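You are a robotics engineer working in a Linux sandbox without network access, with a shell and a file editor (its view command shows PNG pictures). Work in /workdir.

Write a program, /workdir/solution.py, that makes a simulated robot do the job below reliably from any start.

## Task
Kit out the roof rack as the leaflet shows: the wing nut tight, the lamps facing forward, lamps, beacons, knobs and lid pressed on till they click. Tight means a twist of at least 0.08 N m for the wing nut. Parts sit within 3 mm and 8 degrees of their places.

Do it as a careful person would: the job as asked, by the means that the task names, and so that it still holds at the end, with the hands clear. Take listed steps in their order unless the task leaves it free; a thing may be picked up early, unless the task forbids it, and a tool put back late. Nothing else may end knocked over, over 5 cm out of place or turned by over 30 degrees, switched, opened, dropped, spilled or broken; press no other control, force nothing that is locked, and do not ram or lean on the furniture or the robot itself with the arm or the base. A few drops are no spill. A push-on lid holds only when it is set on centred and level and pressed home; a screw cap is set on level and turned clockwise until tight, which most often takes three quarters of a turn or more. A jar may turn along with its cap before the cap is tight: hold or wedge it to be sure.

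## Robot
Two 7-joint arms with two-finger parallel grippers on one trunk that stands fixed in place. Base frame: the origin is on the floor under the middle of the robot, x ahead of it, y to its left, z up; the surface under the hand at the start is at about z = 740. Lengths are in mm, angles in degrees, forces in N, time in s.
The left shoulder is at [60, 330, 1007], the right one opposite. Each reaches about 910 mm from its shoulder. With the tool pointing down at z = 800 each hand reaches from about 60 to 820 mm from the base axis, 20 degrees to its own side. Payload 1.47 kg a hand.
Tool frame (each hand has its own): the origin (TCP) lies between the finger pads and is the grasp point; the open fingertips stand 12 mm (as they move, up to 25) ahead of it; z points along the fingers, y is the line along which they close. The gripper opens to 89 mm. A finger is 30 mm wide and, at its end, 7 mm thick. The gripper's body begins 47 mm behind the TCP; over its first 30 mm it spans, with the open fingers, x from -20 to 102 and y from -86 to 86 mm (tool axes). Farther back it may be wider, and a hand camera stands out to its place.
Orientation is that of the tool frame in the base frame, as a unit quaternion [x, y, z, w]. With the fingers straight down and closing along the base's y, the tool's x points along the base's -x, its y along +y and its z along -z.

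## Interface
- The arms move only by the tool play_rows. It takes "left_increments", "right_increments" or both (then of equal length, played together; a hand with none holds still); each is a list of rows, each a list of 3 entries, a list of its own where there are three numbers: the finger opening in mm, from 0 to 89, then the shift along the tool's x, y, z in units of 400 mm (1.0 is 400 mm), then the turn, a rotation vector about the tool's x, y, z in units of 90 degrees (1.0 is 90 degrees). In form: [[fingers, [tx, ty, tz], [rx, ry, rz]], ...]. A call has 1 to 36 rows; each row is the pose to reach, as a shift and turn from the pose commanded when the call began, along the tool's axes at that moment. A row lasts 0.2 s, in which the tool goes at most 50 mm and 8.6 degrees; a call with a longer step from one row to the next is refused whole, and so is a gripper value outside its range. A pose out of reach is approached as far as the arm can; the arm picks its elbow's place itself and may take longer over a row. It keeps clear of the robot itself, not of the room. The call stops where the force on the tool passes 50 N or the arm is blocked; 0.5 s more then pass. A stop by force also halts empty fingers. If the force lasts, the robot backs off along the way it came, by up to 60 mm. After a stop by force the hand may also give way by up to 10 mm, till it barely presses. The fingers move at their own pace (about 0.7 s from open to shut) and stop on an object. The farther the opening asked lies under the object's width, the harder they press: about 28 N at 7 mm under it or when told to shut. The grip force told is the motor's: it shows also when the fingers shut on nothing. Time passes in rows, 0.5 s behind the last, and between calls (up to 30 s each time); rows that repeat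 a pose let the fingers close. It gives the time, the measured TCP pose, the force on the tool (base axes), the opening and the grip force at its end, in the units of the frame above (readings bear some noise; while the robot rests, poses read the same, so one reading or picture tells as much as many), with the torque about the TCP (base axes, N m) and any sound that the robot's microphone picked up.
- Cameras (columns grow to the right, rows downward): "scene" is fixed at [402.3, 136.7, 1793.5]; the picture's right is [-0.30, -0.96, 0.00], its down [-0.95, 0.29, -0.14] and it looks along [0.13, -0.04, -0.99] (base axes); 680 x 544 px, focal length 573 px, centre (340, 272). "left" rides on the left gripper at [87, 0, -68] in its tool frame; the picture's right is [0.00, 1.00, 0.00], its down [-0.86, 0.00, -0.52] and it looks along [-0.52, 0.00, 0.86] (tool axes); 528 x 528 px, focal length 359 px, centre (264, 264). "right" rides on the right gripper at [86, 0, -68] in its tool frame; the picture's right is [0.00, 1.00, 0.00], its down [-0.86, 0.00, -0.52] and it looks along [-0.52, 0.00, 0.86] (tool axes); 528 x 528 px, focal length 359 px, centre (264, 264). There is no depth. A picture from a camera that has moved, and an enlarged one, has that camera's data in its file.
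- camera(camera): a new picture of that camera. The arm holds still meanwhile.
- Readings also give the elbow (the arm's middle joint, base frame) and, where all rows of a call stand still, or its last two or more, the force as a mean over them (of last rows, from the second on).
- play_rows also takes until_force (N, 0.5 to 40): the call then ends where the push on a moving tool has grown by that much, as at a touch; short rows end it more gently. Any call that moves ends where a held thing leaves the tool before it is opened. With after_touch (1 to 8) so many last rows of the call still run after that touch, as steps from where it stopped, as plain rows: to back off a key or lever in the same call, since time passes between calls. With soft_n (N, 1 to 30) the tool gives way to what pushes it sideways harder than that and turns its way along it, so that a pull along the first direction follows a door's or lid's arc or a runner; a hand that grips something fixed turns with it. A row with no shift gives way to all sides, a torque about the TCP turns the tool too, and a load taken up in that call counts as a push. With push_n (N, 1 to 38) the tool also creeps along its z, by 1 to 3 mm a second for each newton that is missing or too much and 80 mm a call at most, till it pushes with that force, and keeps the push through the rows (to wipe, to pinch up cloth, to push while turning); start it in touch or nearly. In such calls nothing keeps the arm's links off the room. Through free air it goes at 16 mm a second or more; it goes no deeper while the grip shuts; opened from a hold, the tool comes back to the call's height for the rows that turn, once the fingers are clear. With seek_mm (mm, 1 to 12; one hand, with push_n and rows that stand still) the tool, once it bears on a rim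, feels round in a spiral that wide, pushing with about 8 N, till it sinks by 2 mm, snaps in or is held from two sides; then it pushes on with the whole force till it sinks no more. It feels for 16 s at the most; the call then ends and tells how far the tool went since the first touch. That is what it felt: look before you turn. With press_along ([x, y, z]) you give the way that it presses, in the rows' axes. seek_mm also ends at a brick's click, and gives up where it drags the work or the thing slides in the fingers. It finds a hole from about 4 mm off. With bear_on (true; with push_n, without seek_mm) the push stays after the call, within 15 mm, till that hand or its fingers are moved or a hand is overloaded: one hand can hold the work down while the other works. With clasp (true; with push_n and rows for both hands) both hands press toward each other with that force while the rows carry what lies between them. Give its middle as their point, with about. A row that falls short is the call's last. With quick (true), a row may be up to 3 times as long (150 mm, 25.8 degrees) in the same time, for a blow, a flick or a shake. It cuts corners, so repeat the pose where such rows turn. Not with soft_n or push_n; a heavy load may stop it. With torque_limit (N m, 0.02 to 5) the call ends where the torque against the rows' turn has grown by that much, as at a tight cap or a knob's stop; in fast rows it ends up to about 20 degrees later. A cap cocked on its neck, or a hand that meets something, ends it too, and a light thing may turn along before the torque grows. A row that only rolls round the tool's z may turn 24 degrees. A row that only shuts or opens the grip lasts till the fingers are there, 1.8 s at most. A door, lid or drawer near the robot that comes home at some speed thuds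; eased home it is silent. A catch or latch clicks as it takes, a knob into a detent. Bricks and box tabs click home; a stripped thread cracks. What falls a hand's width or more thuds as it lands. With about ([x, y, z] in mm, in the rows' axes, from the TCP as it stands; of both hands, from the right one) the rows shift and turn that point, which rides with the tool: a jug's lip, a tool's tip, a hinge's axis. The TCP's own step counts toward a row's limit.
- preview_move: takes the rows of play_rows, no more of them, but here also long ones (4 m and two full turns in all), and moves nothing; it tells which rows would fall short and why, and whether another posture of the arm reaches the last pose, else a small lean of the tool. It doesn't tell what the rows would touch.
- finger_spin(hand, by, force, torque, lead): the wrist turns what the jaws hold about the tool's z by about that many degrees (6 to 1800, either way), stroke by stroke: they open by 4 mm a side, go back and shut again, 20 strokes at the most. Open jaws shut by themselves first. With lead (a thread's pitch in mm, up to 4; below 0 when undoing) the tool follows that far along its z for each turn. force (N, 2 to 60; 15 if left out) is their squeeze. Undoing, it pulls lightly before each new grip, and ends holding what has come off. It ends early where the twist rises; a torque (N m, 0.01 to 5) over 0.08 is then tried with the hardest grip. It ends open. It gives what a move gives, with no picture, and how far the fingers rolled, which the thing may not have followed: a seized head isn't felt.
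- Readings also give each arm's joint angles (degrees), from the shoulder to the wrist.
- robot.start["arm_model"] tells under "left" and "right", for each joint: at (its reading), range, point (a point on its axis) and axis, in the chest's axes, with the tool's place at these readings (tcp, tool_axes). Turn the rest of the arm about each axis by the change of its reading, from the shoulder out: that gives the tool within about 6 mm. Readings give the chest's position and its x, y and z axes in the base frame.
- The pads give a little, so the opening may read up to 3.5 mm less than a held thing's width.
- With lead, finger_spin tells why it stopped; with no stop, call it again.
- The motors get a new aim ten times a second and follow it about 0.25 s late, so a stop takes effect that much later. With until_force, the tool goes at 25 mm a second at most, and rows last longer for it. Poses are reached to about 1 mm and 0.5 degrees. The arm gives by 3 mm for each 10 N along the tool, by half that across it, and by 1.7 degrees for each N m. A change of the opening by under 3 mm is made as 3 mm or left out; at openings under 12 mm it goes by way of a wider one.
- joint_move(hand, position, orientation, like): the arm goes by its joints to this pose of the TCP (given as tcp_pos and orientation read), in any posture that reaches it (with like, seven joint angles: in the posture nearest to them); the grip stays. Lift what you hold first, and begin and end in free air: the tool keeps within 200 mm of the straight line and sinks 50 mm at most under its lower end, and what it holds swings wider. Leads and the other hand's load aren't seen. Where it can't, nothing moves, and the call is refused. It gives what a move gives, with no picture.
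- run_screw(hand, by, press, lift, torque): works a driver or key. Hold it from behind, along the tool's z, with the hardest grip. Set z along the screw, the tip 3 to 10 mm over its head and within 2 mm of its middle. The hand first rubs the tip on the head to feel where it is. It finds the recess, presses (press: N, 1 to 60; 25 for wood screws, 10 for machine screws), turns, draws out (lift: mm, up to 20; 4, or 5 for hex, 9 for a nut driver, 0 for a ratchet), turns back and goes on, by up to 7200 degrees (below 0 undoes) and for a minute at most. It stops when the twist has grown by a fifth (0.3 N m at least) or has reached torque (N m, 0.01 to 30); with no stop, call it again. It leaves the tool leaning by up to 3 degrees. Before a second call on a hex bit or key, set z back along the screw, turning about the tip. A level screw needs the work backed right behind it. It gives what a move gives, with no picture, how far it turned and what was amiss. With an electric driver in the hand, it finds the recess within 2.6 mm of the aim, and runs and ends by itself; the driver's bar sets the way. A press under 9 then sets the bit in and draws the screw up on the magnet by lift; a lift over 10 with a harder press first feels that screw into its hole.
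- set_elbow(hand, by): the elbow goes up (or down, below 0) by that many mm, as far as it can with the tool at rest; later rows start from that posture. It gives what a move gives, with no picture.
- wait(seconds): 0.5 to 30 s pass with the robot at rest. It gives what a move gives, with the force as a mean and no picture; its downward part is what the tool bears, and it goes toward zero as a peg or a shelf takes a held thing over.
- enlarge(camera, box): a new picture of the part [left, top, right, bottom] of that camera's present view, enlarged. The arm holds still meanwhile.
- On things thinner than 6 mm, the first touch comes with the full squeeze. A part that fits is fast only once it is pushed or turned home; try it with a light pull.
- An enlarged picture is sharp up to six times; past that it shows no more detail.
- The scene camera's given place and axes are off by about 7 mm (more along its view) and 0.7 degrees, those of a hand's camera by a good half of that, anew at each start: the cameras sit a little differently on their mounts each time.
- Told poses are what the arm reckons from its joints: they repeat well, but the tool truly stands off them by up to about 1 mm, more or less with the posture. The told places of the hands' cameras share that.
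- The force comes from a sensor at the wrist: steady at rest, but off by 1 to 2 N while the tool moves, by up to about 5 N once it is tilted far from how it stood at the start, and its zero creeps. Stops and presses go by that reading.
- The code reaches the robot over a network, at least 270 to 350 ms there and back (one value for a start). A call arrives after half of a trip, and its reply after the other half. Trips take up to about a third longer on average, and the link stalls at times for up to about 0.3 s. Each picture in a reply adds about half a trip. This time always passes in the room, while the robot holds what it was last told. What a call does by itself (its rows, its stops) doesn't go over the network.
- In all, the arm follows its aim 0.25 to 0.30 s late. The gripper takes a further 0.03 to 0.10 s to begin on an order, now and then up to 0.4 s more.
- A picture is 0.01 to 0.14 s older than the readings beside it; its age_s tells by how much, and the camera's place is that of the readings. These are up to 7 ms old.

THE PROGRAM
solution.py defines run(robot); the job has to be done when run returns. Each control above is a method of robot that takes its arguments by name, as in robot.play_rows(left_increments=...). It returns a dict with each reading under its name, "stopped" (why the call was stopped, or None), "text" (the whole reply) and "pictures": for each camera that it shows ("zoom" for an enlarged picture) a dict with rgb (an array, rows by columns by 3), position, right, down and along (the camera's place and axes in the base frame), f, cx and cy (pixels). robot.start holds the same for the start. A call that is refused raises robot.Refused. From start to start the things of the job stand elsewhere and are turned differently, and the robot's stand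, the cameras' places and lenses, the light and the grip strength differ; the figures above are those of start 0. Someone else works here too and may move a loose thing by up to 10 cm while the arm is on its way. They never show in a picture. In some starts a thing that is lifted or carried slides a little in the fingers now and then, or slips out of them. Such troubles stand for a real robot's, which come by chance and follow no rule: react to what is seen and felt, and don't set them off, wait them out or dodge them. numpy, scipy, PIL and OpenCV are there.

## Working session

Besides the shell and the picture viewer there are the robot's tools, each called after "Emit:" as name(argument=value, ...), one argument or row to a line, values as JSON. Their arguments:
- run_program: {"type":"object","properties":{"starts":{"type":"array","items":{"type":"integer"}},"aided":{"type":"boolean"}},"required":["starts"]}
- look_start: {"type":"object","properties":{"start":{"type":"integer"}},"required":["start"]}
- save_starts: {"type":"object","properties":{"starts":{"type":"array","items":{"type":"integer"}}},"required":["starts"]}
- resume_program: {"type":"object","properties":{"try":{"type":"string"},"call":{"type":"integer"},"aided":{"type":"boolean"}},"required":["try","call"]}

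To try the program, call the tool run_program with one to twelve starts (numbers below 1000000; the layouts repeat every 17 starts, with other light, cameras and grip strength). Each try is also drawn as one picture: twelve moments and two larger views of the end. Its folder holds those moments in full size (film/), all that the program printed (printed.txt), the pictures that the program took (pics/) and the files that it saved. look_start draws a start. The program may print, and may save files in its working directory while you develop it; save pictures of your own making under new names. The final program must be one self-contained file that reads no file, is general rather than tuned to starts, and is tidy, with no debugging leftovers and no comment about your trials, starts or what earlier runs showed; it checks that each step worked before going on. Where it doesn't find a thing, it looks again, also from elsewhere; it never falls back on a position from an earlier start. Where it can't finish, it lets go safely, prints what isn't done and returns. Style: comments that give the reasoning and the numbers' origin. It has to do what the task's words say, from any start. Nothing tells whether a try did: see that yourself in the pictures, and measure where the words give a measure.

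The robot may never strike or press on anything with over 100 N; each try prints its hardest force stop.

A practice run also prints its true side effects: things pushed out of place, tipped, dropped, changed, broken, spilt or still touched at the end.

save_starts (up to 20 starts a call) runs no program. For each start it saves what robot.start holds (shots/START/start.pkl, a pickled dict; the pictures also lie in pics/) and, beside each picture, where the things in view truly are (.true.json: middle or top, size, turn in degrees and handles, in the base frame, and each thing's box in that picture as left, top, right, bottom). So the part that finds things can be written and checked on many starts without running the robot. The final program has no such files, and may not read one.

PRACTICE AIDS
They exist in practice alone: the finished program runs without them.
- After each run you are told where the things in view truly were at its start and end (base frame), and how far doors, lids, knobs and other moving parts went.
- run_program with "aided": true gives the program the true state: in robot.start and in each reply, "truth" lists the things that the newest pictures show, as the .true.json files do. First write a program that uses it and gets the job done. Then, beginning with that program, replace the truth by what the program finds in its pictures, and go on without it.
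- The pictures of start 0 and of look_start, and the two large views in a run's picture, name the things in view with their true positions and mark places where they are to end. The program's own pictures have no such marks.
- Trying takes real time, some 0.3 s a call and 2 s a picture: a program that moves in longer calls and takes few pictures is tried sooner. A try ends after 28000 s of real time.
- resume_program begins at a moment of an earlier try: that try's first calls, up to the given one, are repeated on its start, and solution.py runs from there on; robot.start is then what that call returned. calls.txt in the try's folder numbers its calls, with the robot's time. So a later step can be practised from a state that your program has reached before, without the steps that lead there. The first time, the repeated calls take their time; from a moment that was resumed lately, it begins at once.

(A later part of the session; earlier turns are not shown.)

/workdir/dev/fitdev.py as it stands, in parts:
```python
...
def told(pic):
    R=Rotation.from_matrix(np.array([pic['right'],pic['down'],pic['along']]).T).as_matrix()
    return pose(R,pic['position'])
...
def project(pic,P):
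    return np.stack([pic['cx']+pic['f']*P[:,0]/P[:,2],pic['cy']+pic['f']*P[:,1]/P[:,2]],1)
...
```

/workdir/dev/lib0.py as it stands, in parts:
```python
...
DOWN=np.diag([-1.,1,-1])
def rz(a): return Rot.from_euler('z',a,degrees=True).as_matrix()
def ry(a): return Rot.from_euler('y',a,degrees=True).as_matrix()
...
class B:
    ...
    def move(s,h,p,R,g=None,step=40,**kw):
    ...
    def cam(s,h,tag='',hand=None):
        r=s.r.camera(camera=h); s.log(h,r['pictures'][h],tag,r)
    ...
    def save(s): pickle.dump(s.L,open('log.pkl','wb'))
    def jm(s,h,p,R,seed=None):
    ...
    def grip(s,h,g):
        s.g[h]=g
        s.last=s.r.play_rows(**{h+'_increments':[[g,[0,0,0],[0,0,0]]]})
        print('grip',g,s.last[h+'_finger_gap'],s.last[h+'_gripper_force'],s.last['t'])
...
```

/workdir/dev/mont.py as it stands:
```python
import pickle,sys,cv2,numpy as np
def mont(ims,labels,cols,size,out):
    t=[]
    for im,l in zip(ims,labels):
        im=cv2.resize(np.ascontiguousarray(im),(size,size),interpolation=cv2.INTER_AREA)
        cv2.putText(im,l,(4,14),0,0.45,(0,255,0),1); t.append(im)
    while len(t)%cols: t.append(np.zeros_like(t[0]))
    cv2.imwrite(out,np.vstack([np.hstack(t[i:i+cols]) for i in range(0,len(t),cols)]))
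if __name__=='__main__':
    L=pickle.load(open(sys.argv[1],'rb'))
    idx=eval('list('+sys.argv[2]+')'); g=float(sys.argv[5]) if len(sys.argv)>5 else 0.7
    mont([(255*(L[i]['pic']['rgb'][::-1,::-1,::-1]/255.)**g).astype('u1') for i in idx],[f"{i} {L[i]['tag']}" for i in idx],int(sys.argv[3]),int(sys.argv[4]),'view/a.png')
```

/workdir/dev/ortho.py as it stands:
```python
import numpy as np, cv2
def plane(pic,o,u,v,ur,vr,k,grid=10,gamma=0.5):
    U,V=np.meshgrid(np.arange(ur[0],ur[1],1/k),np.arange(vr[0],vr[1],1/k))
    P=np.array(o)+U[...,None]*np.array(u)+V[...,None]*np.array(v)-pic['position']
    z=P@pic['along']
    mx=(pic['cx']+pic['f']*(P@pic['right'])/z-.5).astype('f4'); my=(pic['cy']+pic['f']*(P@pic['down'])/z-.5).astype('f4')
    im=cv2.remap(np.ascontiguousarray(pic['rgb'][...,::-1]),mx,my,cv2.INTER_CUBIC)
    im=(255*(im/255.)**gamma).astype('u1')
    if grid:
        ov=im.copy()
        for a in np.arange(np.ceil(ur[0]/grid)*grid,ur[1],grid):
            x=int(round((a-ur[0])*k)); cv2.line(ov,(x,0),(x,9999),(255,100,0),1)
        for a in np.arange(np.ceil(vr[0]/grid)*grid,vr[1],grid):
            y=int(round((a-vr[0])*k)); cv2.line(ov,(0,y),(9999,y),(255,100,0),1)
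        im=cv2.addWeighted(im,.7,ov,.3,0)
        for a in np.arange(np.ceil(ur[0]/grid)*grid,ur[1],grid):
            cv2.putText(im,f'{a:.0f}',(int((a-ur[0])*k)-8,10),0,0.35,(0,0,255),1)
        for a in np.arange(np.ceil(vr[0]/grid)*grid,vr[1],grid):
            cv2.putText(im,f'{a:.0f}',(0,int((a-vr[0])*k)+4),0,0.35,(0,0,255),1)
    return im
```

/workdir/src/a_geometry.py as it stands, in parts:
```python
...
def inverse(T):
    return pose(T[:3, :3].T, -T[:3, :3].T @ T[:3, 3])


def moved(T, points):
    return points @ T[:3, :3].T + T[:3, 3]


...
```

Emit:
run_program(
  starts=[111,112,113,114,115,116,117,118],
  aided=true,
)

```text
start 111: the program ran to its end; ended at 49 s after 30 calls; force stops 0; side effects: none; picture: runs/009_start111/film.png
truly, at the start (base frame, mm): model jerry can middle [743.0, 48.0, 767.0], turned -26.0 degrees; model jerry can middle [543.0, -169.0, 772.0], turned 93.0 degrees; model jerry can middle [575.0, -361.0, 763.0], turned -22.0 degrees; model cooler middle [604.0, -211.0, 762.0], turned 52.0 degrees; model gas bottle middle [627.0, -284.0, 772.0], turned 109.0 degrees; model fire extinguisher middle [741.0, -235.0, 763.0], turned -173.0 degrees; spare wheel middle [676.0, 269.0, 764.0], turned -174.0 degrees; sand ladder middle [497.0, 245.0, 762.0], turned -90.0 degrees; sand ladder middle [497.0, 183.0, 762.0], turned -90.0 degrees; cooler lid middle [701.0, -305.0, 755.0], turned 163.0 degrees; wing nut middle [578.0, 160.0, 755.0], turned -97.0 degrees; ladder knob middle [511.0, 77.0, 755.0], turned -54.0 degrees; ladder knob middle [417.0, 101.0, 755.0], turned 85.0 degrees; beacon middle [633.0, 143.0, 757.0], turned 3.0 degrees; beacon middle [367.0, 45.0, 748.0], turned 101.0 degrees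; spot lamp middle [395.0, -141.0, 757.0], turned -81.0 degrees
truly, at the end (base frame, mm): model jerry can middle [743.0, 48.0, 767.0], turned -26.0 degrees; model jerry can middle [543.0, -169.0, 772.0], turned 93.0 degrees; model jerry can middle [575.0, -361.0, 763.0], turned -22.0 degrees; model cooler middle [604.0, -211.0, 762.0], turned 52.0 degrees; model fire extinguisher middle [741.0, -235.0, 763.0], turned -173.0 degrees; spare wheel middle [676.0, 269.0, 764.0], turned -174.0 degrees; sand ladder middle [497.0, 245.0, 762.0], turned -90.0 degrees; sand ladder middle [497.0, 183.0, 762.0], turned -90.0 degrees; cooler lid middle [701.0, -305.0, 755.0], turned 163.0 degrees; wing nut middle [578.0, 160.0, 755.0], turned -97.0 degrees; ladder knob middle [511.0, 77.0, 755.0], turned -54.0 degrees; ladder knob middle [417.0, 101.0, 755.0], turned 85.0 degrees; beacon middle [633.0, 143.0, 757.0], turned 3.0 degrees; beacon middle [367.0, 45.0, 748.0], turned 101.0 degrees; spot lamp middle [395.0, -141.0, 757.0], turned -81.0 degrees; spot lamp middle [454.0, -290.0, 757.0], turned 174.0 degrees

start 112: the program ran to its end; ended at 51 s after 30 calls; force stops 0; side effects: none; picture: runs/009_start112/film.png
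truly, at the start (base frame, mm): model jerry can middle [701.0, -313.0, 772.0], turned 91.0 degrees; model jerry can middle [393.0, -213.0, 772.0], turned 11.0 degrees; model jerry can middle [516.0, -249.0, 772.0], turned 139.0 degrees; model cooler middle [463.0, -361.0, 758.0], turned -75.0 degrees; model gas bottle middle [756.0, -212.0, 754.0], turned 93.0 degrees; model fire extinguisher middle [644.0, -139.0, 772.0], turned -71.0 degrees; spare wheel middle [629.0, 205.0, 764.0], turned 154.0 degrees; sand ladder middle [497.0, 245.0, 762.0], turned -90.0 degrees; sand ladder middle [497.0, 183.0, 762.0], turned -90.0 degrees; cooler lid middle [593.0, -318.0, 755.0], turned -102.0 degrees; wing nut middle [799.0, 262.0, 746.0], turned -176.0 degrees; ladder knob middle [507.0, -140.0, 755.0], turned -27.0 degrees; ladder knob middle [597.0, 293.0, 746.0], turned -102.0 degrees; beacon middle [373.0, 89.0, 748.0], turned -138.0 degrees; beacon middle [407.0, 127.0, 757.0], turned -70.0 degrees; spot lamp middle [372.0, -150.0, 748.0], turned 123.0 degrees
truly, at the end (base frame, mm): model jerry can middle [701.0, -313.0, 772.0], turned 91.0 degrees; model jerry can middle [393.0, -213.0, 772.0], turned 11.0 degrees; model cooler middle [463.0, -361.0, 758.0], turned -75.0 degrees; model gas bottle middle [756.0, -212.0, 754.0], turned 93.0 degrees; model fire extinguisher middle [644.0, -139.0, 772.0], turned -71.0 degrees; spare wheel middle [629.0, 205.0, 764.0], turned 154.0 degrees; sand ladder middle [497.0, 245.0, 762.0], turned -90.0 degrees; sand ladder middle [497.0, 183.0, 762.0], turned -90.0 degrees; wing nut middle [799.0, 262.0, 746.0], turned -176.0 degrees; ladder knob middle [507.0, -140.0, 755.0], turned -27.0 degrees; ladder knob middle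 [597.0, 293.0, 746.0], turned -102.0 degrees; beacon middle [373.0, 89.0, 748.0], turned -138.0 degrees; beacon middle [407.0, 127.0, 757.0], turned -70.0 degrees; spot lamp middle [372.0, -150.0, 748.0], turned 123.0 degrees; spot lamp middle [405.0, -321.0, 757.0], turned 141.0 degrees; spot lamp middle [642.0, -348.0, 749.0], turned 122.0 degrees

start 113: the program ran to its end; ended at 48 s after 30 calls; force stops 0; side effects: none; picture: runs/009_start113/film.png
truly, at the start (base frame, mm): model jerry can middle [443.0, -125.0, 772.0], turned 19.0 degrees; model jerry can middle [619.0, -116.0, 772.0], turned 65.0 degrees; model jerry can middle [405.0, -16.0, 772.0], turned 93.0 degrees; model cooler middle [539.0, -261.0, 753.0], turned -173.0 degrees; model gas bottle middle [758.0, 64.0, 754.0], turned 89.0 degrees; model fire extinguisher middle [365.0, -184.0, 748.0], turned -106.0 degrees; spare wheel middle [657.0, 315.0, 764.0], turned -90.0 degrees; sand ladder middle [497.0, 345.0, 762.0], turned -90.0 degrees; sand ladder middle [497.0, 283.0, 762.0], turned -90.0 degrees; cooler lid middle [708.0, -91.0, 755.0], turned -32.0 degrees; wing nut middle [728.0, 167.0, 748.0], turned -65.0 degrees; ladder knob middle [413.0, 183.0, 755.0], turned 18.0 degrees; ladder knob middle [652.0, 218.0, 755.0], turned 126.0 degrees; beacon middle [702.0, 394.0, 748.0], turned 21.0 degrees; beacon middle [808.0, 317.0, 748.0], turned 7.0 degrees; spot lamp middle [508.0, 202.0, 757.0], turned -159.0 degrees
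truly, at the end (base frame, mm): model jerry can middle [619.0, -116.0, 772.0], turned 65.0 degrees; model jerry can middle [405.0, -16.0, 772.0], turned 93.0 degrees; model cooler middle [539.0, -261.0, 753.0], turned -173.0 degrees; model gas bottle middle [758.0, 64.0, 754.0], turned 89.0 degrees; model fire extinguisher middle [365.0, -184.0, 748.0], turned -106.0 degrees; spare wheel middle [657.0, 315.0, 764.0], turned -90.0 degrees; sand ladder middle [497.0, 345.0, 762.0], turned -90.0 degrees; sand ladder middle [497.0, 283.0, 762.0], turned -90.0 degrees; cooler lid middle [708.0, -91.0, 755.0], turned -32.0 degrees; wing nut middle [728.0, 167.0, 748.0], turned -65.0 degrees; ladder knob middle [413.0, 183.0, 755.0], turned 18.0 degrees; ladder knob middle [652.0, 218.0, 755.0], turned 126.0 degrees; beacon middle [702.0, 394.0, 748.0], turned 21.0 degrees; beacon middle [808.0, 317.0, 748.0], turned 7.0 degrees; spot lamp middle [508.0, 202.0, 757.0], turned -159.0 degrees; spot lamp middle [637.0, -240.0, 755.0], turned 13.0 degrees

start 114: the program ran to its end; ended at 55 s after 30 calls; force stops 0; side effects: none; picture: runs/009_start114/film.png
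truly, at the start (base frame, mm): model jerry can middle [796.0, -2.0, 757.0], turned -162.0 degrees; model jerry can middle [456.0, 140.0, 772.0], turned 22.0 degrees; model jerry can middle [732.0, -266.0, 772.0], turned 160.0 degrees; model cooler middle [434.0, -83.0, 760.0], turned -102.0 degrees; model gas bottle middle [571.0, -196.0, 772.0], turned 121.0 degrees; model fire extinguisher middle [505.0, -167.0, 772.0], turned 158.0 degrees; spare wheel middle [662.0, 334.0, 762.0], turned -82.0 degrees; sand ladder middle [547.0, 295.0, 762.0], turned -90.0 degrees; sand ladder middle [547.0, 233.0, 762.0], turned -90.0 degrees; cooler lid middle [703.0, -185.0, 755.0], turned 3.0 degrees; wing nut middle [709.0, 124.0, 755.0], turned -2.0 degrees; ladder knob middle [529.0, 130.0, 755.0], turned -129.0 degrees; ladder knob middle [771.0, 192.0, 755.0], turned -85.0 degrees; beacon middle [763.0, 289.0, 757.0], turned 100.0 degrees; beacon middle [503.0, -116.0, 758.0], turned -47.0 degrees; spot lamp middle [576.0, -293.0, 752.0], turned -15.0 degrees
truly, at the end (base frame, mm): model jerry can middle [796.0, -2.0, 757.0], turned -162.0 degrees; model jerry can middle [456.0, 140.0, 772.0], turned 22.0 degrees; model jerry can middle [732.0, -266.0, 772.0], turned 160.0 degrees; model cooler middle [434.0, -83.0, 760.0], turned -102.0 degrees; spare wheel middle [662.0, 334.0, 762.0], turned -82.0 degrees; sand ladder middle [547.0, 295.0, 762.0], turned -90.0 degrees; sand ladder middle [547.0, 233.0, 762.0], turned -90.0 degrees; cooler lid middle [703.0, -185.0, 755.0], turned 3.0 degrees; wing nut middle [709.0, 124.0, 755.0], turned -2.0 degrees; ladder knob middle [529.0, 130.0, 755.0], turned -129.0 degrees; ladder knob middle [771.0, 192.0, 755.0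], turned -85.0 degrees; beacon middle [763.0, 289.0, 757.0], turned 100.0 degrees; beacon middle [503.0, -116.0, 758.0], turned -47.0 degrees; spot lamp middle [647.0, -133.0, 757.0], turned 89.0 degrees; spot lamp middle [676.0, -308.0, 748.0], turned -138.0 degrees; spot lamp middle [638.0, -298.0, 748.0], turned 64.0 degrees

start 115: the program ran to its end; ended at 55 s after 30 calls; force stops 0; side effects: none; picture: runs/009_start115/film.png
truly, at the start (base frame, mm): model jerry can middle [465.0, -232.0, 772.0], turned 60.0 degrees; model jerry can middle [801.0, -2.0, 763.0], turned 35.0 degrees; model jerry can middle [498.0, -353.0, 763.0], turned 156.0 degrees; model cooler middle [645.0, -270.0, 762.0], turned -136.0 degrees; model gas bottle middle [747.0, -185.0, 772.0], turned 83.0 degrees; model fire extinguisher middle [509.0, -280.0, 772.0], turned -173.0 degrees; spare wheel middle [681.0, 174.0, 764.0], turned 162.0 degrees; sand ladder middle [547.0, 245.0, 762.0], turned -90.0 degrees; sand ladder middle [547.0, 183.0, 762.0], turned -90.0 degrees; cooler lid middle [566.0, -233.0, 755.0], turned 101.0 degrees; wing nut middle [794.0, 75.0, 746.0], turned 10.0 degrees; ladder knob middle [535.0, 137.0, 755.0], turned -2.0 degrees; ladder knob middle [547.0, 282.0, 747.0], turned -168.0 degrees; beacon middle [414.0, 193.0, 748.0], turned 146.0 degrees; beacon middle [582.0, 97.0, 757.0], turned -24.0 degrees; spot lamp middle [766.0, -269.0, 757.0], turned 60.0 degrees
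truly, at the end (base frame, mm): model jerry can middle [465.0, -232.0, 772.0], turned 60.0 degrees; model jerry can middle [801.0, -2.0, 763.0], turned 35.0 degrees; model gas bottle middle [747.0, -185.0, 772.0], turned 83.0 degrees; spare wheel middle [681.0, 174.0, 764.0], turned 162.0 degrees; sand ladder middle [547.0, 245.0, 762.0], turned -90.0 degrees; sand ladder middle [547.0, 183.0, 762.0], turned -90.0 degrees; cooler lid middle [566.0, -233.0, 755.0], turned 101.0 degrees; wing nut middle [794.0, 75.0, 746.0], turned 10.0 degrees; ladder knob middle [535.0, 137.0, 755.0], turned -2.0 degrees; ladder knob middle [547.0, 282.0, 747.0], turned -168.0 degrees; beacon middle [414.0, 193.0, 748.0], turned 146.0 degrees; beacon middle [582.0, 97.0, 757.0], turned -24.0 degrees; spot lamp middle [766.0, -269.0, 757.0], turned 60.0 degrees; spot lamp middle [510.0, -160.0, 757.0], turned -120.0 degrees; spot lamp middle [442.0, -149.0, 757.0], turned 119.0 degrees; roof rack middle [612.0, -30.0, 780.0], turned -90.0 degrees

start 116: the program ran to its end; ended at 49 s after 30 calls; force stops 0; side effects: none; picture: runs/009_start116/film.png
truly, at the start (base frame, mm): model jerry can middle [606.0, -270.0, 772.0], turned 90.0 degrees; model jerry can middle [799.0, -188.0, 757.0], turned -1.0 degrees; model jerry can middle [585.0, -315.0, 748.0], turned 37.0 degrees; model cooler middle [706.0, -283.0, 762.0], turned -87.0 degrees; model gas bottle middle [539.0, -198.0, 772.0], turned 36.0 degrees; model fire extinguisher middle [568.0, -94.0, 772.0], turned -15.0 degrees; spare wheel middle [750.0, 286.0, 764.0], turned -46.0 degrees; sand ladder middle [547.0, 295.0, 762.0], turned -90.0 degrees; sand ladder middle [547.0, 233.0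, 762.0], turned -90.0 degrees; cooler lid middle [440.0, -187.0, 754.0], turned 121.0 degrees; wing nut middle [777.0, 103.0, 753.0], turned 47.0 degrees; ladder knob middle [455.0, 217.0, 755.0], turned -98.0 degrees; ladder knob middle [720.0, 148.0, 755.0], turned -41.0 degrees; beacon middle [734.0, -91.0, 757.0], turned -178.0 degrees; beacon middle [469.0, 155.0, 757.0], turned -4.0 degrees; spot lamp middle [591.0, 152.0, 757.0], turned -80.0 degrees
truly, at the end (base frame, mm): model jerry can middle [606.0, -270.0, 772.0], turned 90.0 degrees; model jerry can middle [799.0, -188.0, 757.0], turned -1.0 degrees; model jerry can middle [585.0, -315.0, 748.0], turned 37.0 degrees; model cooler middle [706.0, -283.0, 762.0], turned -87.0 degrees; model gas bottle middle [539.0, -198.0, 772.0], turned 36.0 degrees; model fire extinguisher middle [568.0, -94.0, 772.0], turned -15.0 degrees; spare wheel middle [750.0, 286.0, 764.0], turned -46.0 degrees; sand ladder middle [547.0, 295.0, 762.0], turned -90.0 degrees; sand ladder middle [547.0, 233.0, 762.0], turned -90.0 degrees; cooler lid middle [440.0, -187.0, 754.0], turned 121.0 degrees; wing nut middle [777.0, 103.0, 753.0], turned 47.0 degrees; ladder knob middle [455.0, 217.0, 755.0], turned -98.0 degrees; ladder knob middle [720.0, 148.0, 755.0], turned -41.0 degrees; beacon middle [734.0, -91.0, 757.0], turned -178.0 degrees; beacon middle [469.0, 155.0, 757.0], turned -4.0 degrees; spot lamp middle [591.0, 152.0, 757.0], turned -80.0 degrees

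start 117: the program ran to its end; ended at 52 s after 30 calls; force stops 0; side effects: none; picture: runs/009_start117/film.png
truly, at the start (base frame, mm): model jerry can middle [675.0, -246.0, 772.0], turned -174.0 degrees; model jerry can middle [387.0, -352.0, 763.0], turned 180.0 degrees; model jerry can middle [527.0, -269.0, 772.0], turned 99.0 degrees; model cooler middle [735.0, -191.0, 758.0], turned -82.0 degrees; model gas bottle middle [739.0, -11.0, 763.0], turned 57.0 degrees; model fire extinguisher middle [704.0, -309.0, 772.0], turned 5.0 degrees; spare wheel middle [628.0, 245.0, 764.0], turned -107.0 degrees; sand ladder middle [497.0, 245.0, 762.0], turned -90.0 degrees; sand ladder middle [497.0, 183.0, 762.0], turned -90.0 degrees; cooler lid middle [540.0, -331.0, 755.0], turned 158.0 degrees; wing nut middle [598.0, -183.0, 755.0], turned -70.0 degrees; ladder knob middle [370.0, 168.0, 746.0], turned -98.0 degrees; ladder knob middle [420.0, 150.0, 755.0], turned -42.0 degrees; beacon middle [481.0, 92.0, 757.0], turned -179.0 degrees; beacon middle [402.0, 266.0, 757.0], turned -153.0 degrees; spot lamp middle [399.0, 5.0, 757.0], turned 111.0 degrees
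truly, at the end (base frame, mm): model jerry can middle [675.0, -246.0, 772.0], turned -174.0 degrees; model jerry can middle [387.0, -352.0, 763.0], turned 180.0 degrees; model jerry can middle [527.0, -269.0, 772.0], turned 99.0 degrees; model cooler middle [735.0, -191.0, 758.0], turned -82.0 degrees; model gas bottle middle [739.0, -11.0, 763.0], turned 57.0 degrees; model fire extinguisher middle [704.0, -309.0, 772.0], turned 5.0 degrees; spare wheel middle [628.0, 245.0, 764.0], turned -107.0 degrees; sand ladder middle [497.0, 245.0, 762.0], turned -90.0 degrees; sand ladder middle [497.0, 183.0, 762.0], turned -90.0 degrees; cooler lid middle [540.0, -331.0, 755.0], turned 158.0 degrees; wing nut middle [598.0, -183.0, 755.0], turned -70.0 degrees; ladder knob middle [370.0, 168.0, 746.0], turned -98.0 degrees; ladder knob middle [420.0, 150.0, 755.0], turned -42.0 degrees; beacon middle [481.0, 92.0, 757.0], turned -179.0 degrees; beacon middle [402.0, 266.0, 757.0], turned -153.0 degrees; spot lamp middle [399.0, 5.0, 757.0], turned 111.0 degrees

start 118: the program ran to its end; ended at 52 s after 30 calls; force stops 0; side effects: none; picture: runs/009_start118/film.png
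truly, at the start (base frame, mm): model jerry can middle [480.0, -200.0, 772.0], turned -150.0 degrees; model jerry can middle [675.0, -178.0, 772.0], turned 24.0 degrees; model jerry can middle [395.0, -208.0, 772.0], turned 37.0 degrees; model cooler middle [621.0, -60.0, 762.0], turned -96.0 degrees; model gas bottle middle [703.0, -279.0, 754.0], turned -179.0 degrees; model fire extinguisher middle [751.0, -145.0, 763.0], turned -167.0 degrees; spare wheel middle [671.0, 327.0, 764.0], turned -81.0 degrees; sand ladder middle [497.0, 345.0, 762.0], turned -90.0 degrees; sand ladder middle [497.0, 283.0, 762.0], turned -90.0 degrees; cooler lid middle [595.0, -132.0, 755.0], turned 33.0 degrees; wing nut middle [698.0, -87.0, 755.0], turned 76.0 degrees; ladder knob middle [568.0, 243.0, 755.0], turned -8.0 degrees; ladder knob middle [403.0, 123.0, 755.0], turned -172.0 degrees; beacon middle [764.0, 305.0, 748.0], turned 5.0 degrees; beacon middle [692.0, 226.0, 757.0], turned 154.0 degrees; spot lamp middle [394.0, 247.0, 757.0], turned 121.0 degrees
truly, at the end (base frame, mm): model jerry can middle [480.0, -200.0, 772.0], turned -150.0 degrees; model jerry can middle [675.0, -178.0, 772.0], turned 24.0 degrees; model jerry can middle [395.0, -208.0, 772.0], turned 37.0 degrees; model cooler middle [621.0, -60.0, 762.0], turned -96.0 degrees; model gas bottle middle [703.0, -279.0, 754.0], turned -179.0 degrees; model fire extinguisher middle [751.0, -145.0, 763.0], turned -167.0 degrees; spare wheel middle [671.0, 327.0, 764.0], turned -81.0 degrees; sand ladder middle [497.0, 345.0, 762.0], turned -90.0 degrees; sand ladder middle [497.0, 283.0, 762.0], turned -90.0 degrees; cooler lid middle [595.0, -132.0, 755.0], turned 33.0 degrees; wing nut middle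 [698.0, -87.0, 755.0], turned 76.0 degrees; ladder knob middle [568.0, 243.0, 755.0], turned -8.0 degrees; ladder knob middle [403.0, 123.0, 755.0], turned -172.0 degrees; beacon middle [764.0, 305.0, 748.0], turned 5.0 degrees; beacon middle [692.0, 226.0, 757.0], turned 154.0 degrees; spot lamp middle [394.0, 247.0, 757.0], turned 121.0 degrees
```

```bash
cd /workdir; grep -l refused runs/00[89]*/log.txt | wc -l; ls -l --time-style=full-iso runs/00[89]*/log.pkl | cut -c40-60,70-; python3 dev/mont.py runs/008_start106/log.pkl "range(12)" 4 380 1
```

```text
0
12-24 14:23:04.635961 runs/008_start102/log.pkl
12-24 14:23:38.807666 runs/008_start103/log.pkl
12-24 14:23:01.942841 runs/008_start104/log.pkl
12-24 14:24:07.798843 runs/008_start105/log.pkl
12-24 14:23:08.566841 runs/008_start106/log.pkl
12-24 14:23:33.794842 runs/008_start107/log.pkl
12-24 14:23:34.110842 runs/008_start108/log.pkl
12-24 14:23:02.663923 runs/008_start109/log.pkl
12-24 14:23:33.261114 runs/008_start110/log.pkl
12-24 14:25:50.818848 runs/009_start111/log.pkl
12-24 14:26:24.758849 runs/009_start112/log.pkl
12-24 14:26:12.086849 runs/009_start113/log.pkl
12-24 14:25:52.291994 runs/009_start114/log.pkl
12-24 14:25:56.454848 runs/009_start115/log.pkl
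12-24 14:26:18.284322 runs/009_start116/log.pkl
12-24 14:26:15.365143 runs/009_start117/log.pkl
12-24 14:25:53.854848 runs/009_start118/log.pkl
```

View /workdir/view/a.png

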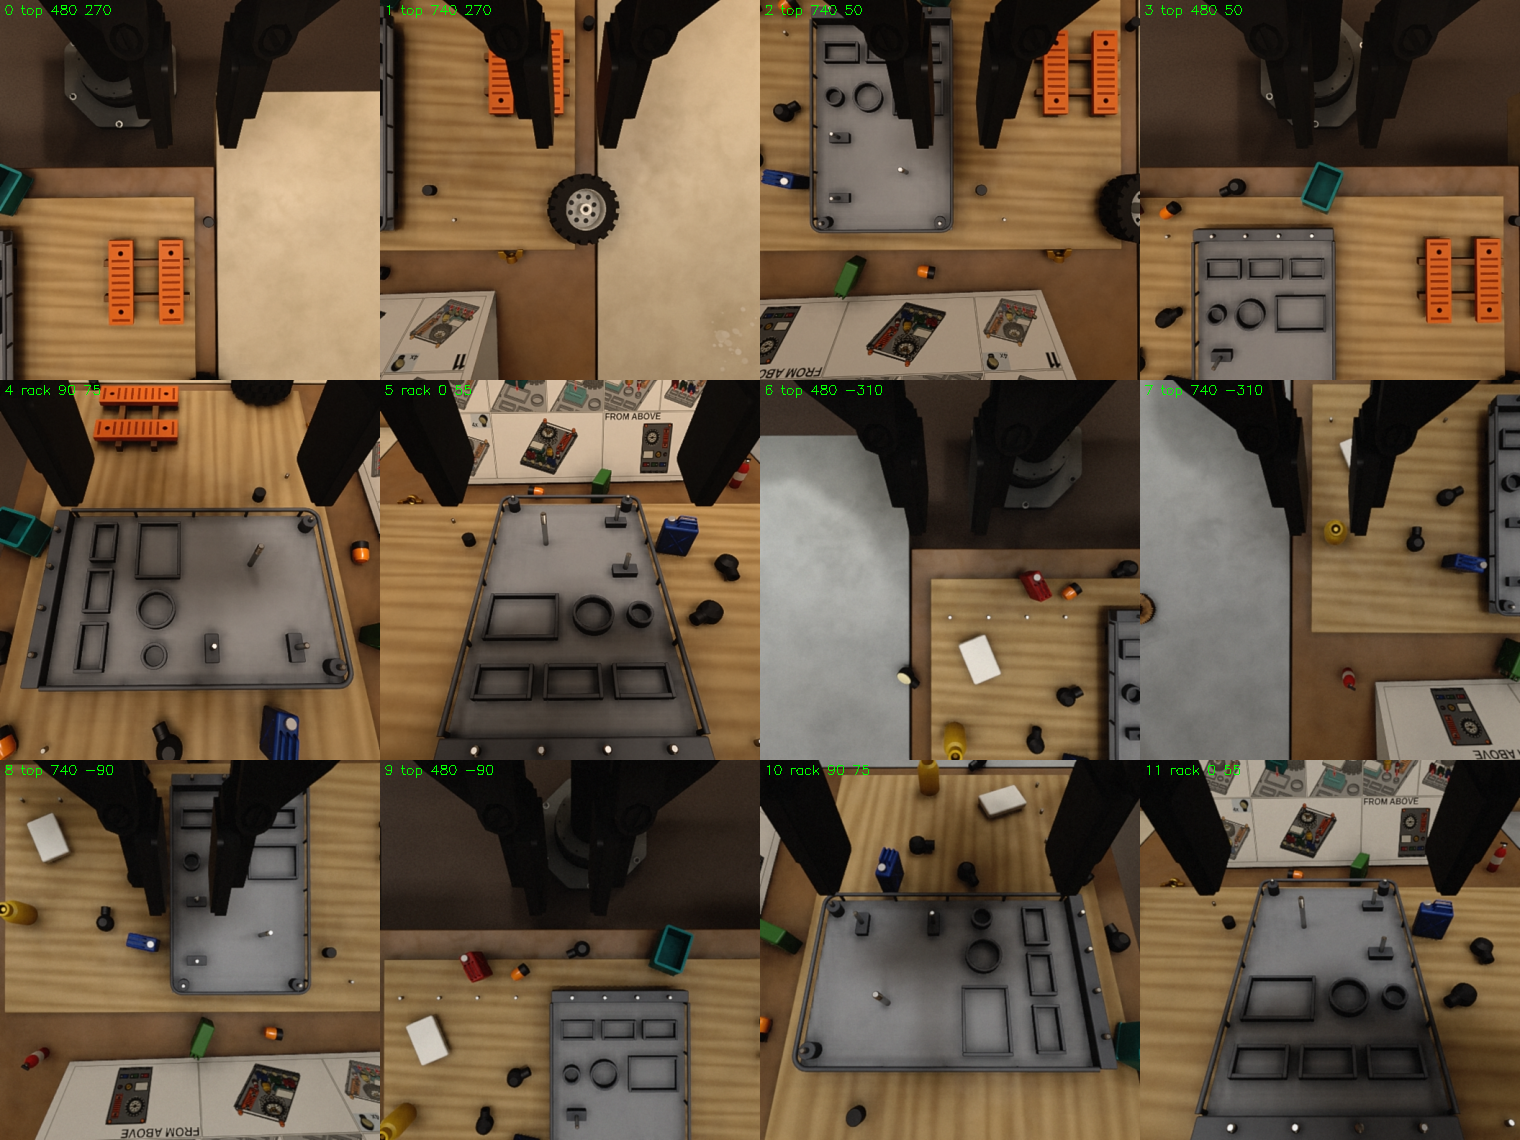

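```bash
cd /workdir
cat > dev/mosaic.py <<'EOF'
from fitdev import *
import glob
def load(s):
    return pickle.load(open(glob.glob(f'/workdir/runs/00[89]_start{s}/log.pkl')[0],'rb'))
def truth(L):
    T={}
    for l in L:
        for t in l['truth'] or []:
            if not any(n==t['name'] and np.linalg.norm(np.subtract(c,t['centre']))<4 for n,c in T): T[t['name'],tuple(t['centre'])]=t
    return list(T.values())
def mosaic(L,o,z=745,k=1):
    U,V=np.meshgrid(np.arange(380,-380,-1/k),np.arange(380,-260,-1/k))
    P=np.stack([V+o[0],U+o[1],np.full(U.shape,z)],-1).reshape(-1,3)
    best=np.full(U.shape,1e9); out=np.zeros(U.shape+(3,),'u1')
    for l in L:
        if not l['tag'].startswith('top'): continue
        uv=project(l['pic'],moved(inverse(told(l['pic'])),P)).reshape(U.shape+(2,)).astype('f4')
        im=cv2.remap(l['pic']['rgb'],uv[...,0]-.5,uv[...,1]-.5,cv2.INTER_LINEAR)
        d=np.hypot(uv[...,0]-264,uv[...,1]-220)+1000*((uv[...,1]>315)&(abs(uv[...,0]-264)<40+(uv[...,1]-315)*.8+20))+1e5*((uv.min(2)<0)|(uv.max(2)>527))
        m=d<best; out[m]=im[m]; best[m]=d[m]
    return out[...,::-1]
if __name__=='__main__':
    ims=[]
    for s in range(102,119):
        L=load(s); T=truth(L)
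        lad=max([t for t in T if t['name']=='sand ladder'],key=lambda t:t['centre'][1])['centre']
        o=(lad[0]+65,lad[1]-275)
        print(s%17,o,len(T),[(t['centre'],t['size']) for t in T if t['name']=='roof rack'],[(t['centre'][2],t['tilt']) for t in T if 'lamp' in t['name']],{t['name'] for t in T if not any(k in t['name'] for k in('model','wheel','ladder','lid','nut','beacon','lamp','rack'))} or '')
        im=mosaic(L,o,k=0.5).copy(); cv2.putText(im,str(s%17),(5,20),0,.6,(0,255,0),2); ims.append(im)
    ims=ims[1:]
    cv2.imwrite('/workdir/view/a.png',np.vstack([np.hstack(ims[i:i+4]) for i in range(0,16,4)]))
EOF
cd dev; python3 mosaic.py
```

```text
0 (612.0, 70.0) 18 [] [(748.0, 90), (757.0, 90), (757.0, 90)] 
1 (562.0, -30.0) 16 [] [(757.0, 90)] 
2 (562.0, -30.0) 16 [] [(757.0, 90)] 
3 (562.0, -30.0) 18 [] [(748.0, 90), (757.0, 90), (757.0, 90)] 
4 (662.0, -30.0) 16 [] [(748.0, 80)] 
5 (612.0, 20.0) 17 [] [(750.0, 77), (757.0, 90)] 
6 (562.0, -80.0) 18 [] [(757.0, 90), (757.0, 90), (748.0, 90)] 
7 (562.0, -130.0) 16 [] [(748.0, 90)] 
8 (612.0, 20.0) 16 [] [(757.0, 90)] 
9 (562.0, -30.0) 16 [] [(757.0, 90)] 
10 (562.0, -30.0) 16 [] [(748.0, 90)] 
11 (562.0, 70.0) 18 [] [(757.0, 90), (755.0, 128), (757.0, 90)] 
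12 (612.0, 20.0) 16 [] [(752.0, 113)] 
13 (612.0, -30.0) 17 [] [(757.0, 90), (757.0, 90)] 
14 (612.0, 20.0) 16 [] [(757.0, 90)] 
15 (562.0, -30.0) 16 [] [(757.0, 90)] 
16 (562.0, 70.0) 18 [] [(757.0, 90), (757.0, 90), (757.0, 90)] 
```

View /workdir/view/a.png

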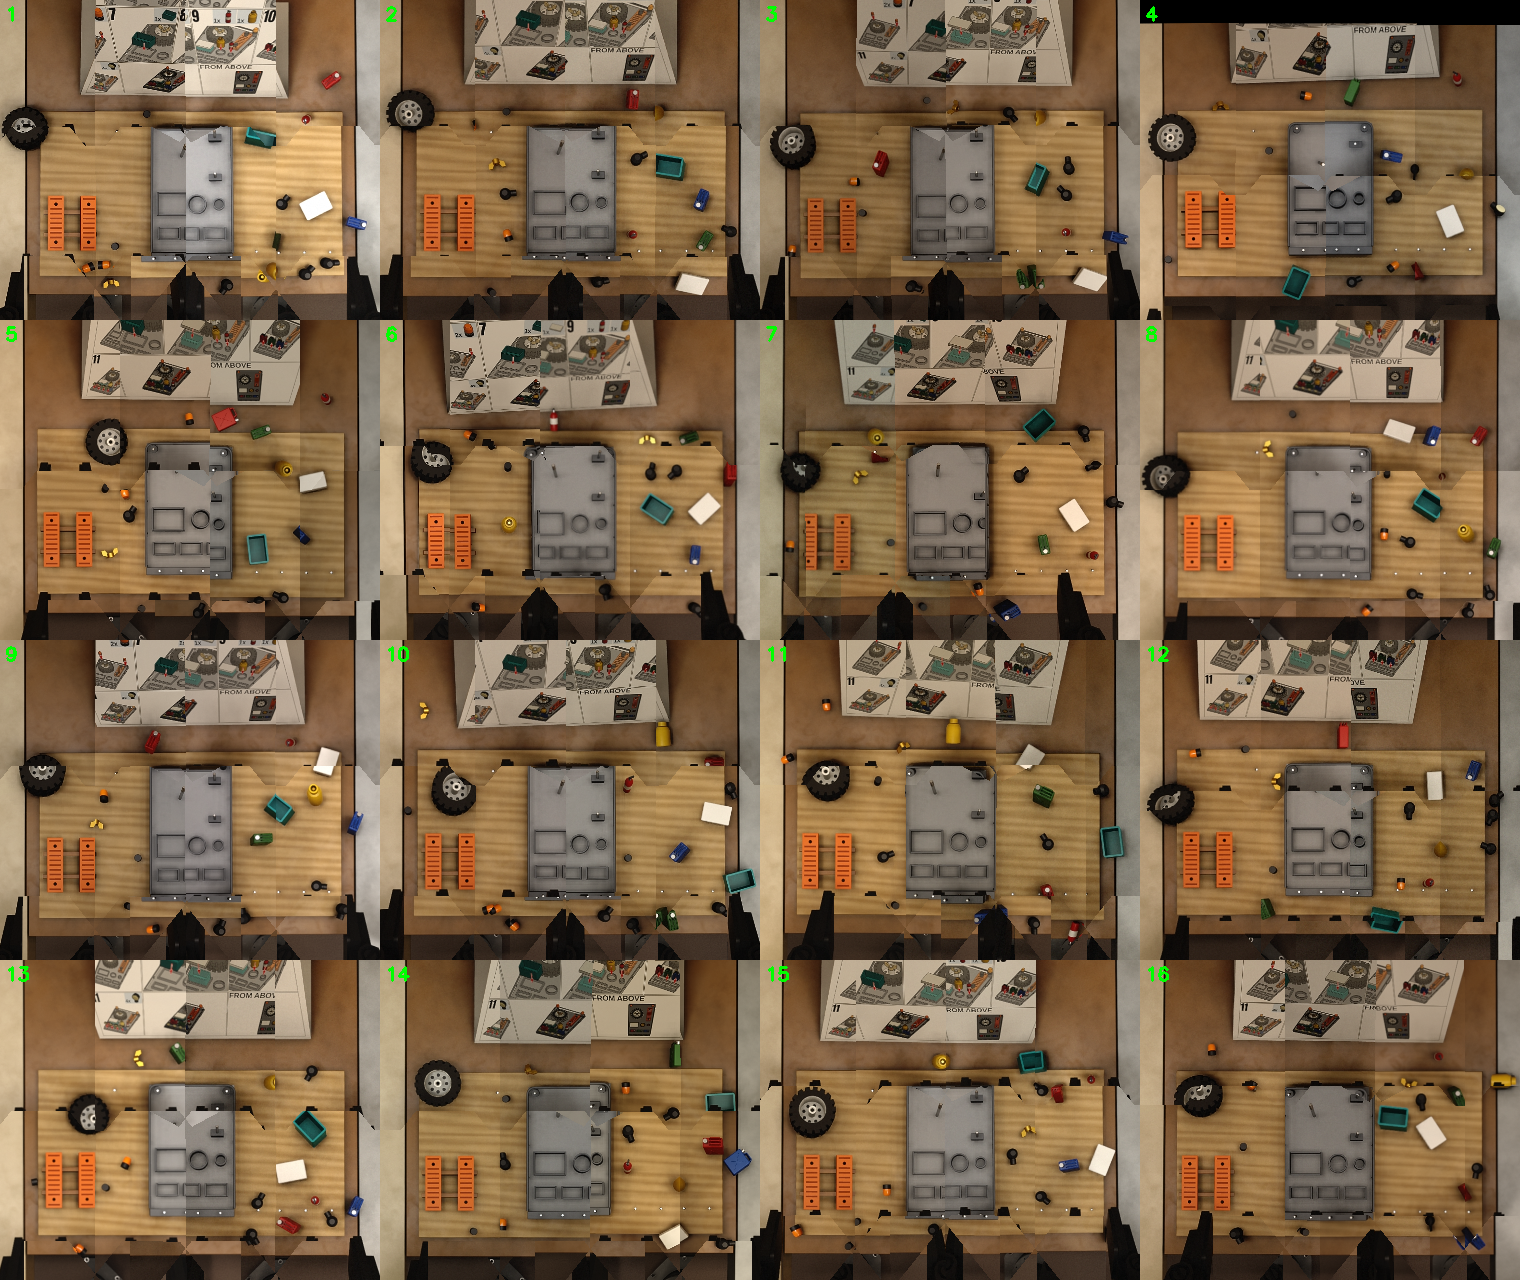

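```bash
cd /workdir
cat > solution.py <<'EOF'
import sys; sys.path.insert(0,'/workdir/dev')
from lib0 import *
def run(robot):
    sys.stdout=open('log.txt','w')
    b=B(robot)
    b.jm('right',[300,-420,1050],rz(-120)@DOWN)
    h='left'
    R=rz(90)@DOWN
    b.jm(h,[600,120,860],R)
    b.cam(h,'step')
    def rel(d,n=1,**kw):
        d=R.T@np.array(d,float)
        b.last=robot.play_rows(left_increments=[[b.g[h],list(d*k/n/400),[0,0,0]] for k in range(1,n+1)],**kw)
        print(d,b.last['left_tcp_pos'],b.last['left_contact_force'],b.last['stopped'],b.last['t'])
    for d in [(0,0,0),(1,0,0),(1,0,0),(1,0,0),(-1,0,0),(-1,0,0),(0,.5,0),(0,.5,0),(0,-.5,0),(0,-.5,0),(10,0,0),(10,0,0),(10,0,0),(10,0,0),(0,10,0),(0,10,0),(0,10,0),(0,0,10),(0,0,10),(0,0,-10),(0,0,-10),(0,0,-10),(0,0,-10),(0,0,0)]:
        rel(d); b.cam(h,f'step {d}')
    # touches on the board with shut fingers
    for g,tilt in ((18,0),(60,0),(88,0),(18,30),(18,-30),(18,-60)):
        b.grip(h,g)
        R=rz(150)@DOWN@ry(tilt)
        tip=-29.9+np.sqrt(55**2-(g/2-9)**2)
        c=np.array([R@np.array([x,0,tip]) for x in(-15,15)]); c=c[c[:,2].argmin()]
        b.jm(h,np.array([640,240,830])-c,R)
        b.move(h,np.array([640,240,757])-c,R)
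        rel((0,0,-12),12,until_force=3)
        print('TOUCH',g,tilt,b.last['left_tcp_pos'][2]+c[2],b.last['text'][-300:])
        b.last=robot.wait(seconds=0.5); print(b.last['left_tcp_pos'],b.last['left_contact_force'])
        rel((0,0,0)); rel((0,0,-1)); rel((0,0,-1));rel((0,0,2)); rel((0,0,70),2)
    b.save()
EOF
```

```text
(no output)
```

Emit:
run_program(
  starts=[0],
)

```text
start 0: the program ran to its end; ended at 140 s after 111 calls; force stops 0; side effects: none; picture: runs/010_start0/film.png
truly, at the start (base frame, mm): model jerry can middle [422.0, -47.0, 763.0], turned 66.0 degrees; model jerry can middle [532.0, -260.0, 763.0], turned -6.0 degrees; model jerry can middle [589.0, -71.0, 772.0], turned 72.0 degrees; model cooler middle [736.0, 189.0, 762.0], turned -156.0 degrees; model gas bottle middle [688.0, -161.0, 772.0], turned 32.0 degrees; model fire extinguisher middle [786.0, 24.0, 763.0], turned -174.0 degrees; spare wheel middle [780.0, 351.0, 762.0], turned -158.0 degrees; sand ladder middle [547.0, 345.0, 762.0], turned -90.0 degrees; sand ladder middle [547.0, 283.0, 762.0], turned -90.0 degrees; cooler lid middle [698.0, -84.0, 755.0], turned -47.0 degrees; wing nut middle [463.0, 354.0, 755.0], turned 106.0 degrees; ladder knob middle [415.0, 66.0, 746.0], turned 115.0 degrees; ladder knob middle [499.0, 231.0, 755.0], turned 27.0 degrees; beacon middle [468.0, -67.0, 757.0], turned -149.0 degrees; beacon middle [453.0, 267.0, 757.0], turned -132.0 degrees; spot lamp middle [432.0, -100.0, 748.0], turned -164.0 degrees
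truly, at the end (base frame, mm): model jerry can middle [422.0, -47.0, 763.0], turned 66.0 degrees; model jerry can middle [532.0, -260.0, 763.0], turned -6.0 degrees; model jerry can middle [589.0, -71.0, 772.0], turned 72.0 degrees; model cooler middle [736.0, 189.0, 762.0], turned -156.0 degrees; model gas bottle middle [688.0, -161.0, 772.0], turned 32.0 degrees; model fire extinguisher middle [786.0, 24.0, 763.0], turned -174.0 degrees; spare wheel middle [780.0, 351.0, 762.0], turned -158.0 degrees; sand ladder middle [547.0, 345.0, 762.0], turned -90.0 degrees; sand ladder middle [547.0, 283.0, 762.0], turned -90.0 degrees; cooler lid middle [698.0, -84.0, 755.0], turned -47.0 degrees; ladder knob middle [415.0, 66.0, 746.0], turned 115.0 degrees; ladder knob middle [499.0, 231.0, 755.0], turned 27.0 degrees; beacon middle [468.0, -67.0, 757.0], turned -149.0 degrees; spot lamp middle [432.0, -100.0, 748.0], turned -164.0 degrees; spot lamp middle [712.0, -205.0, 757.0], turned -8.0 degrees; spot lamp middle [503.0, -131.0, 757.0], turned 39.0 degrees
```

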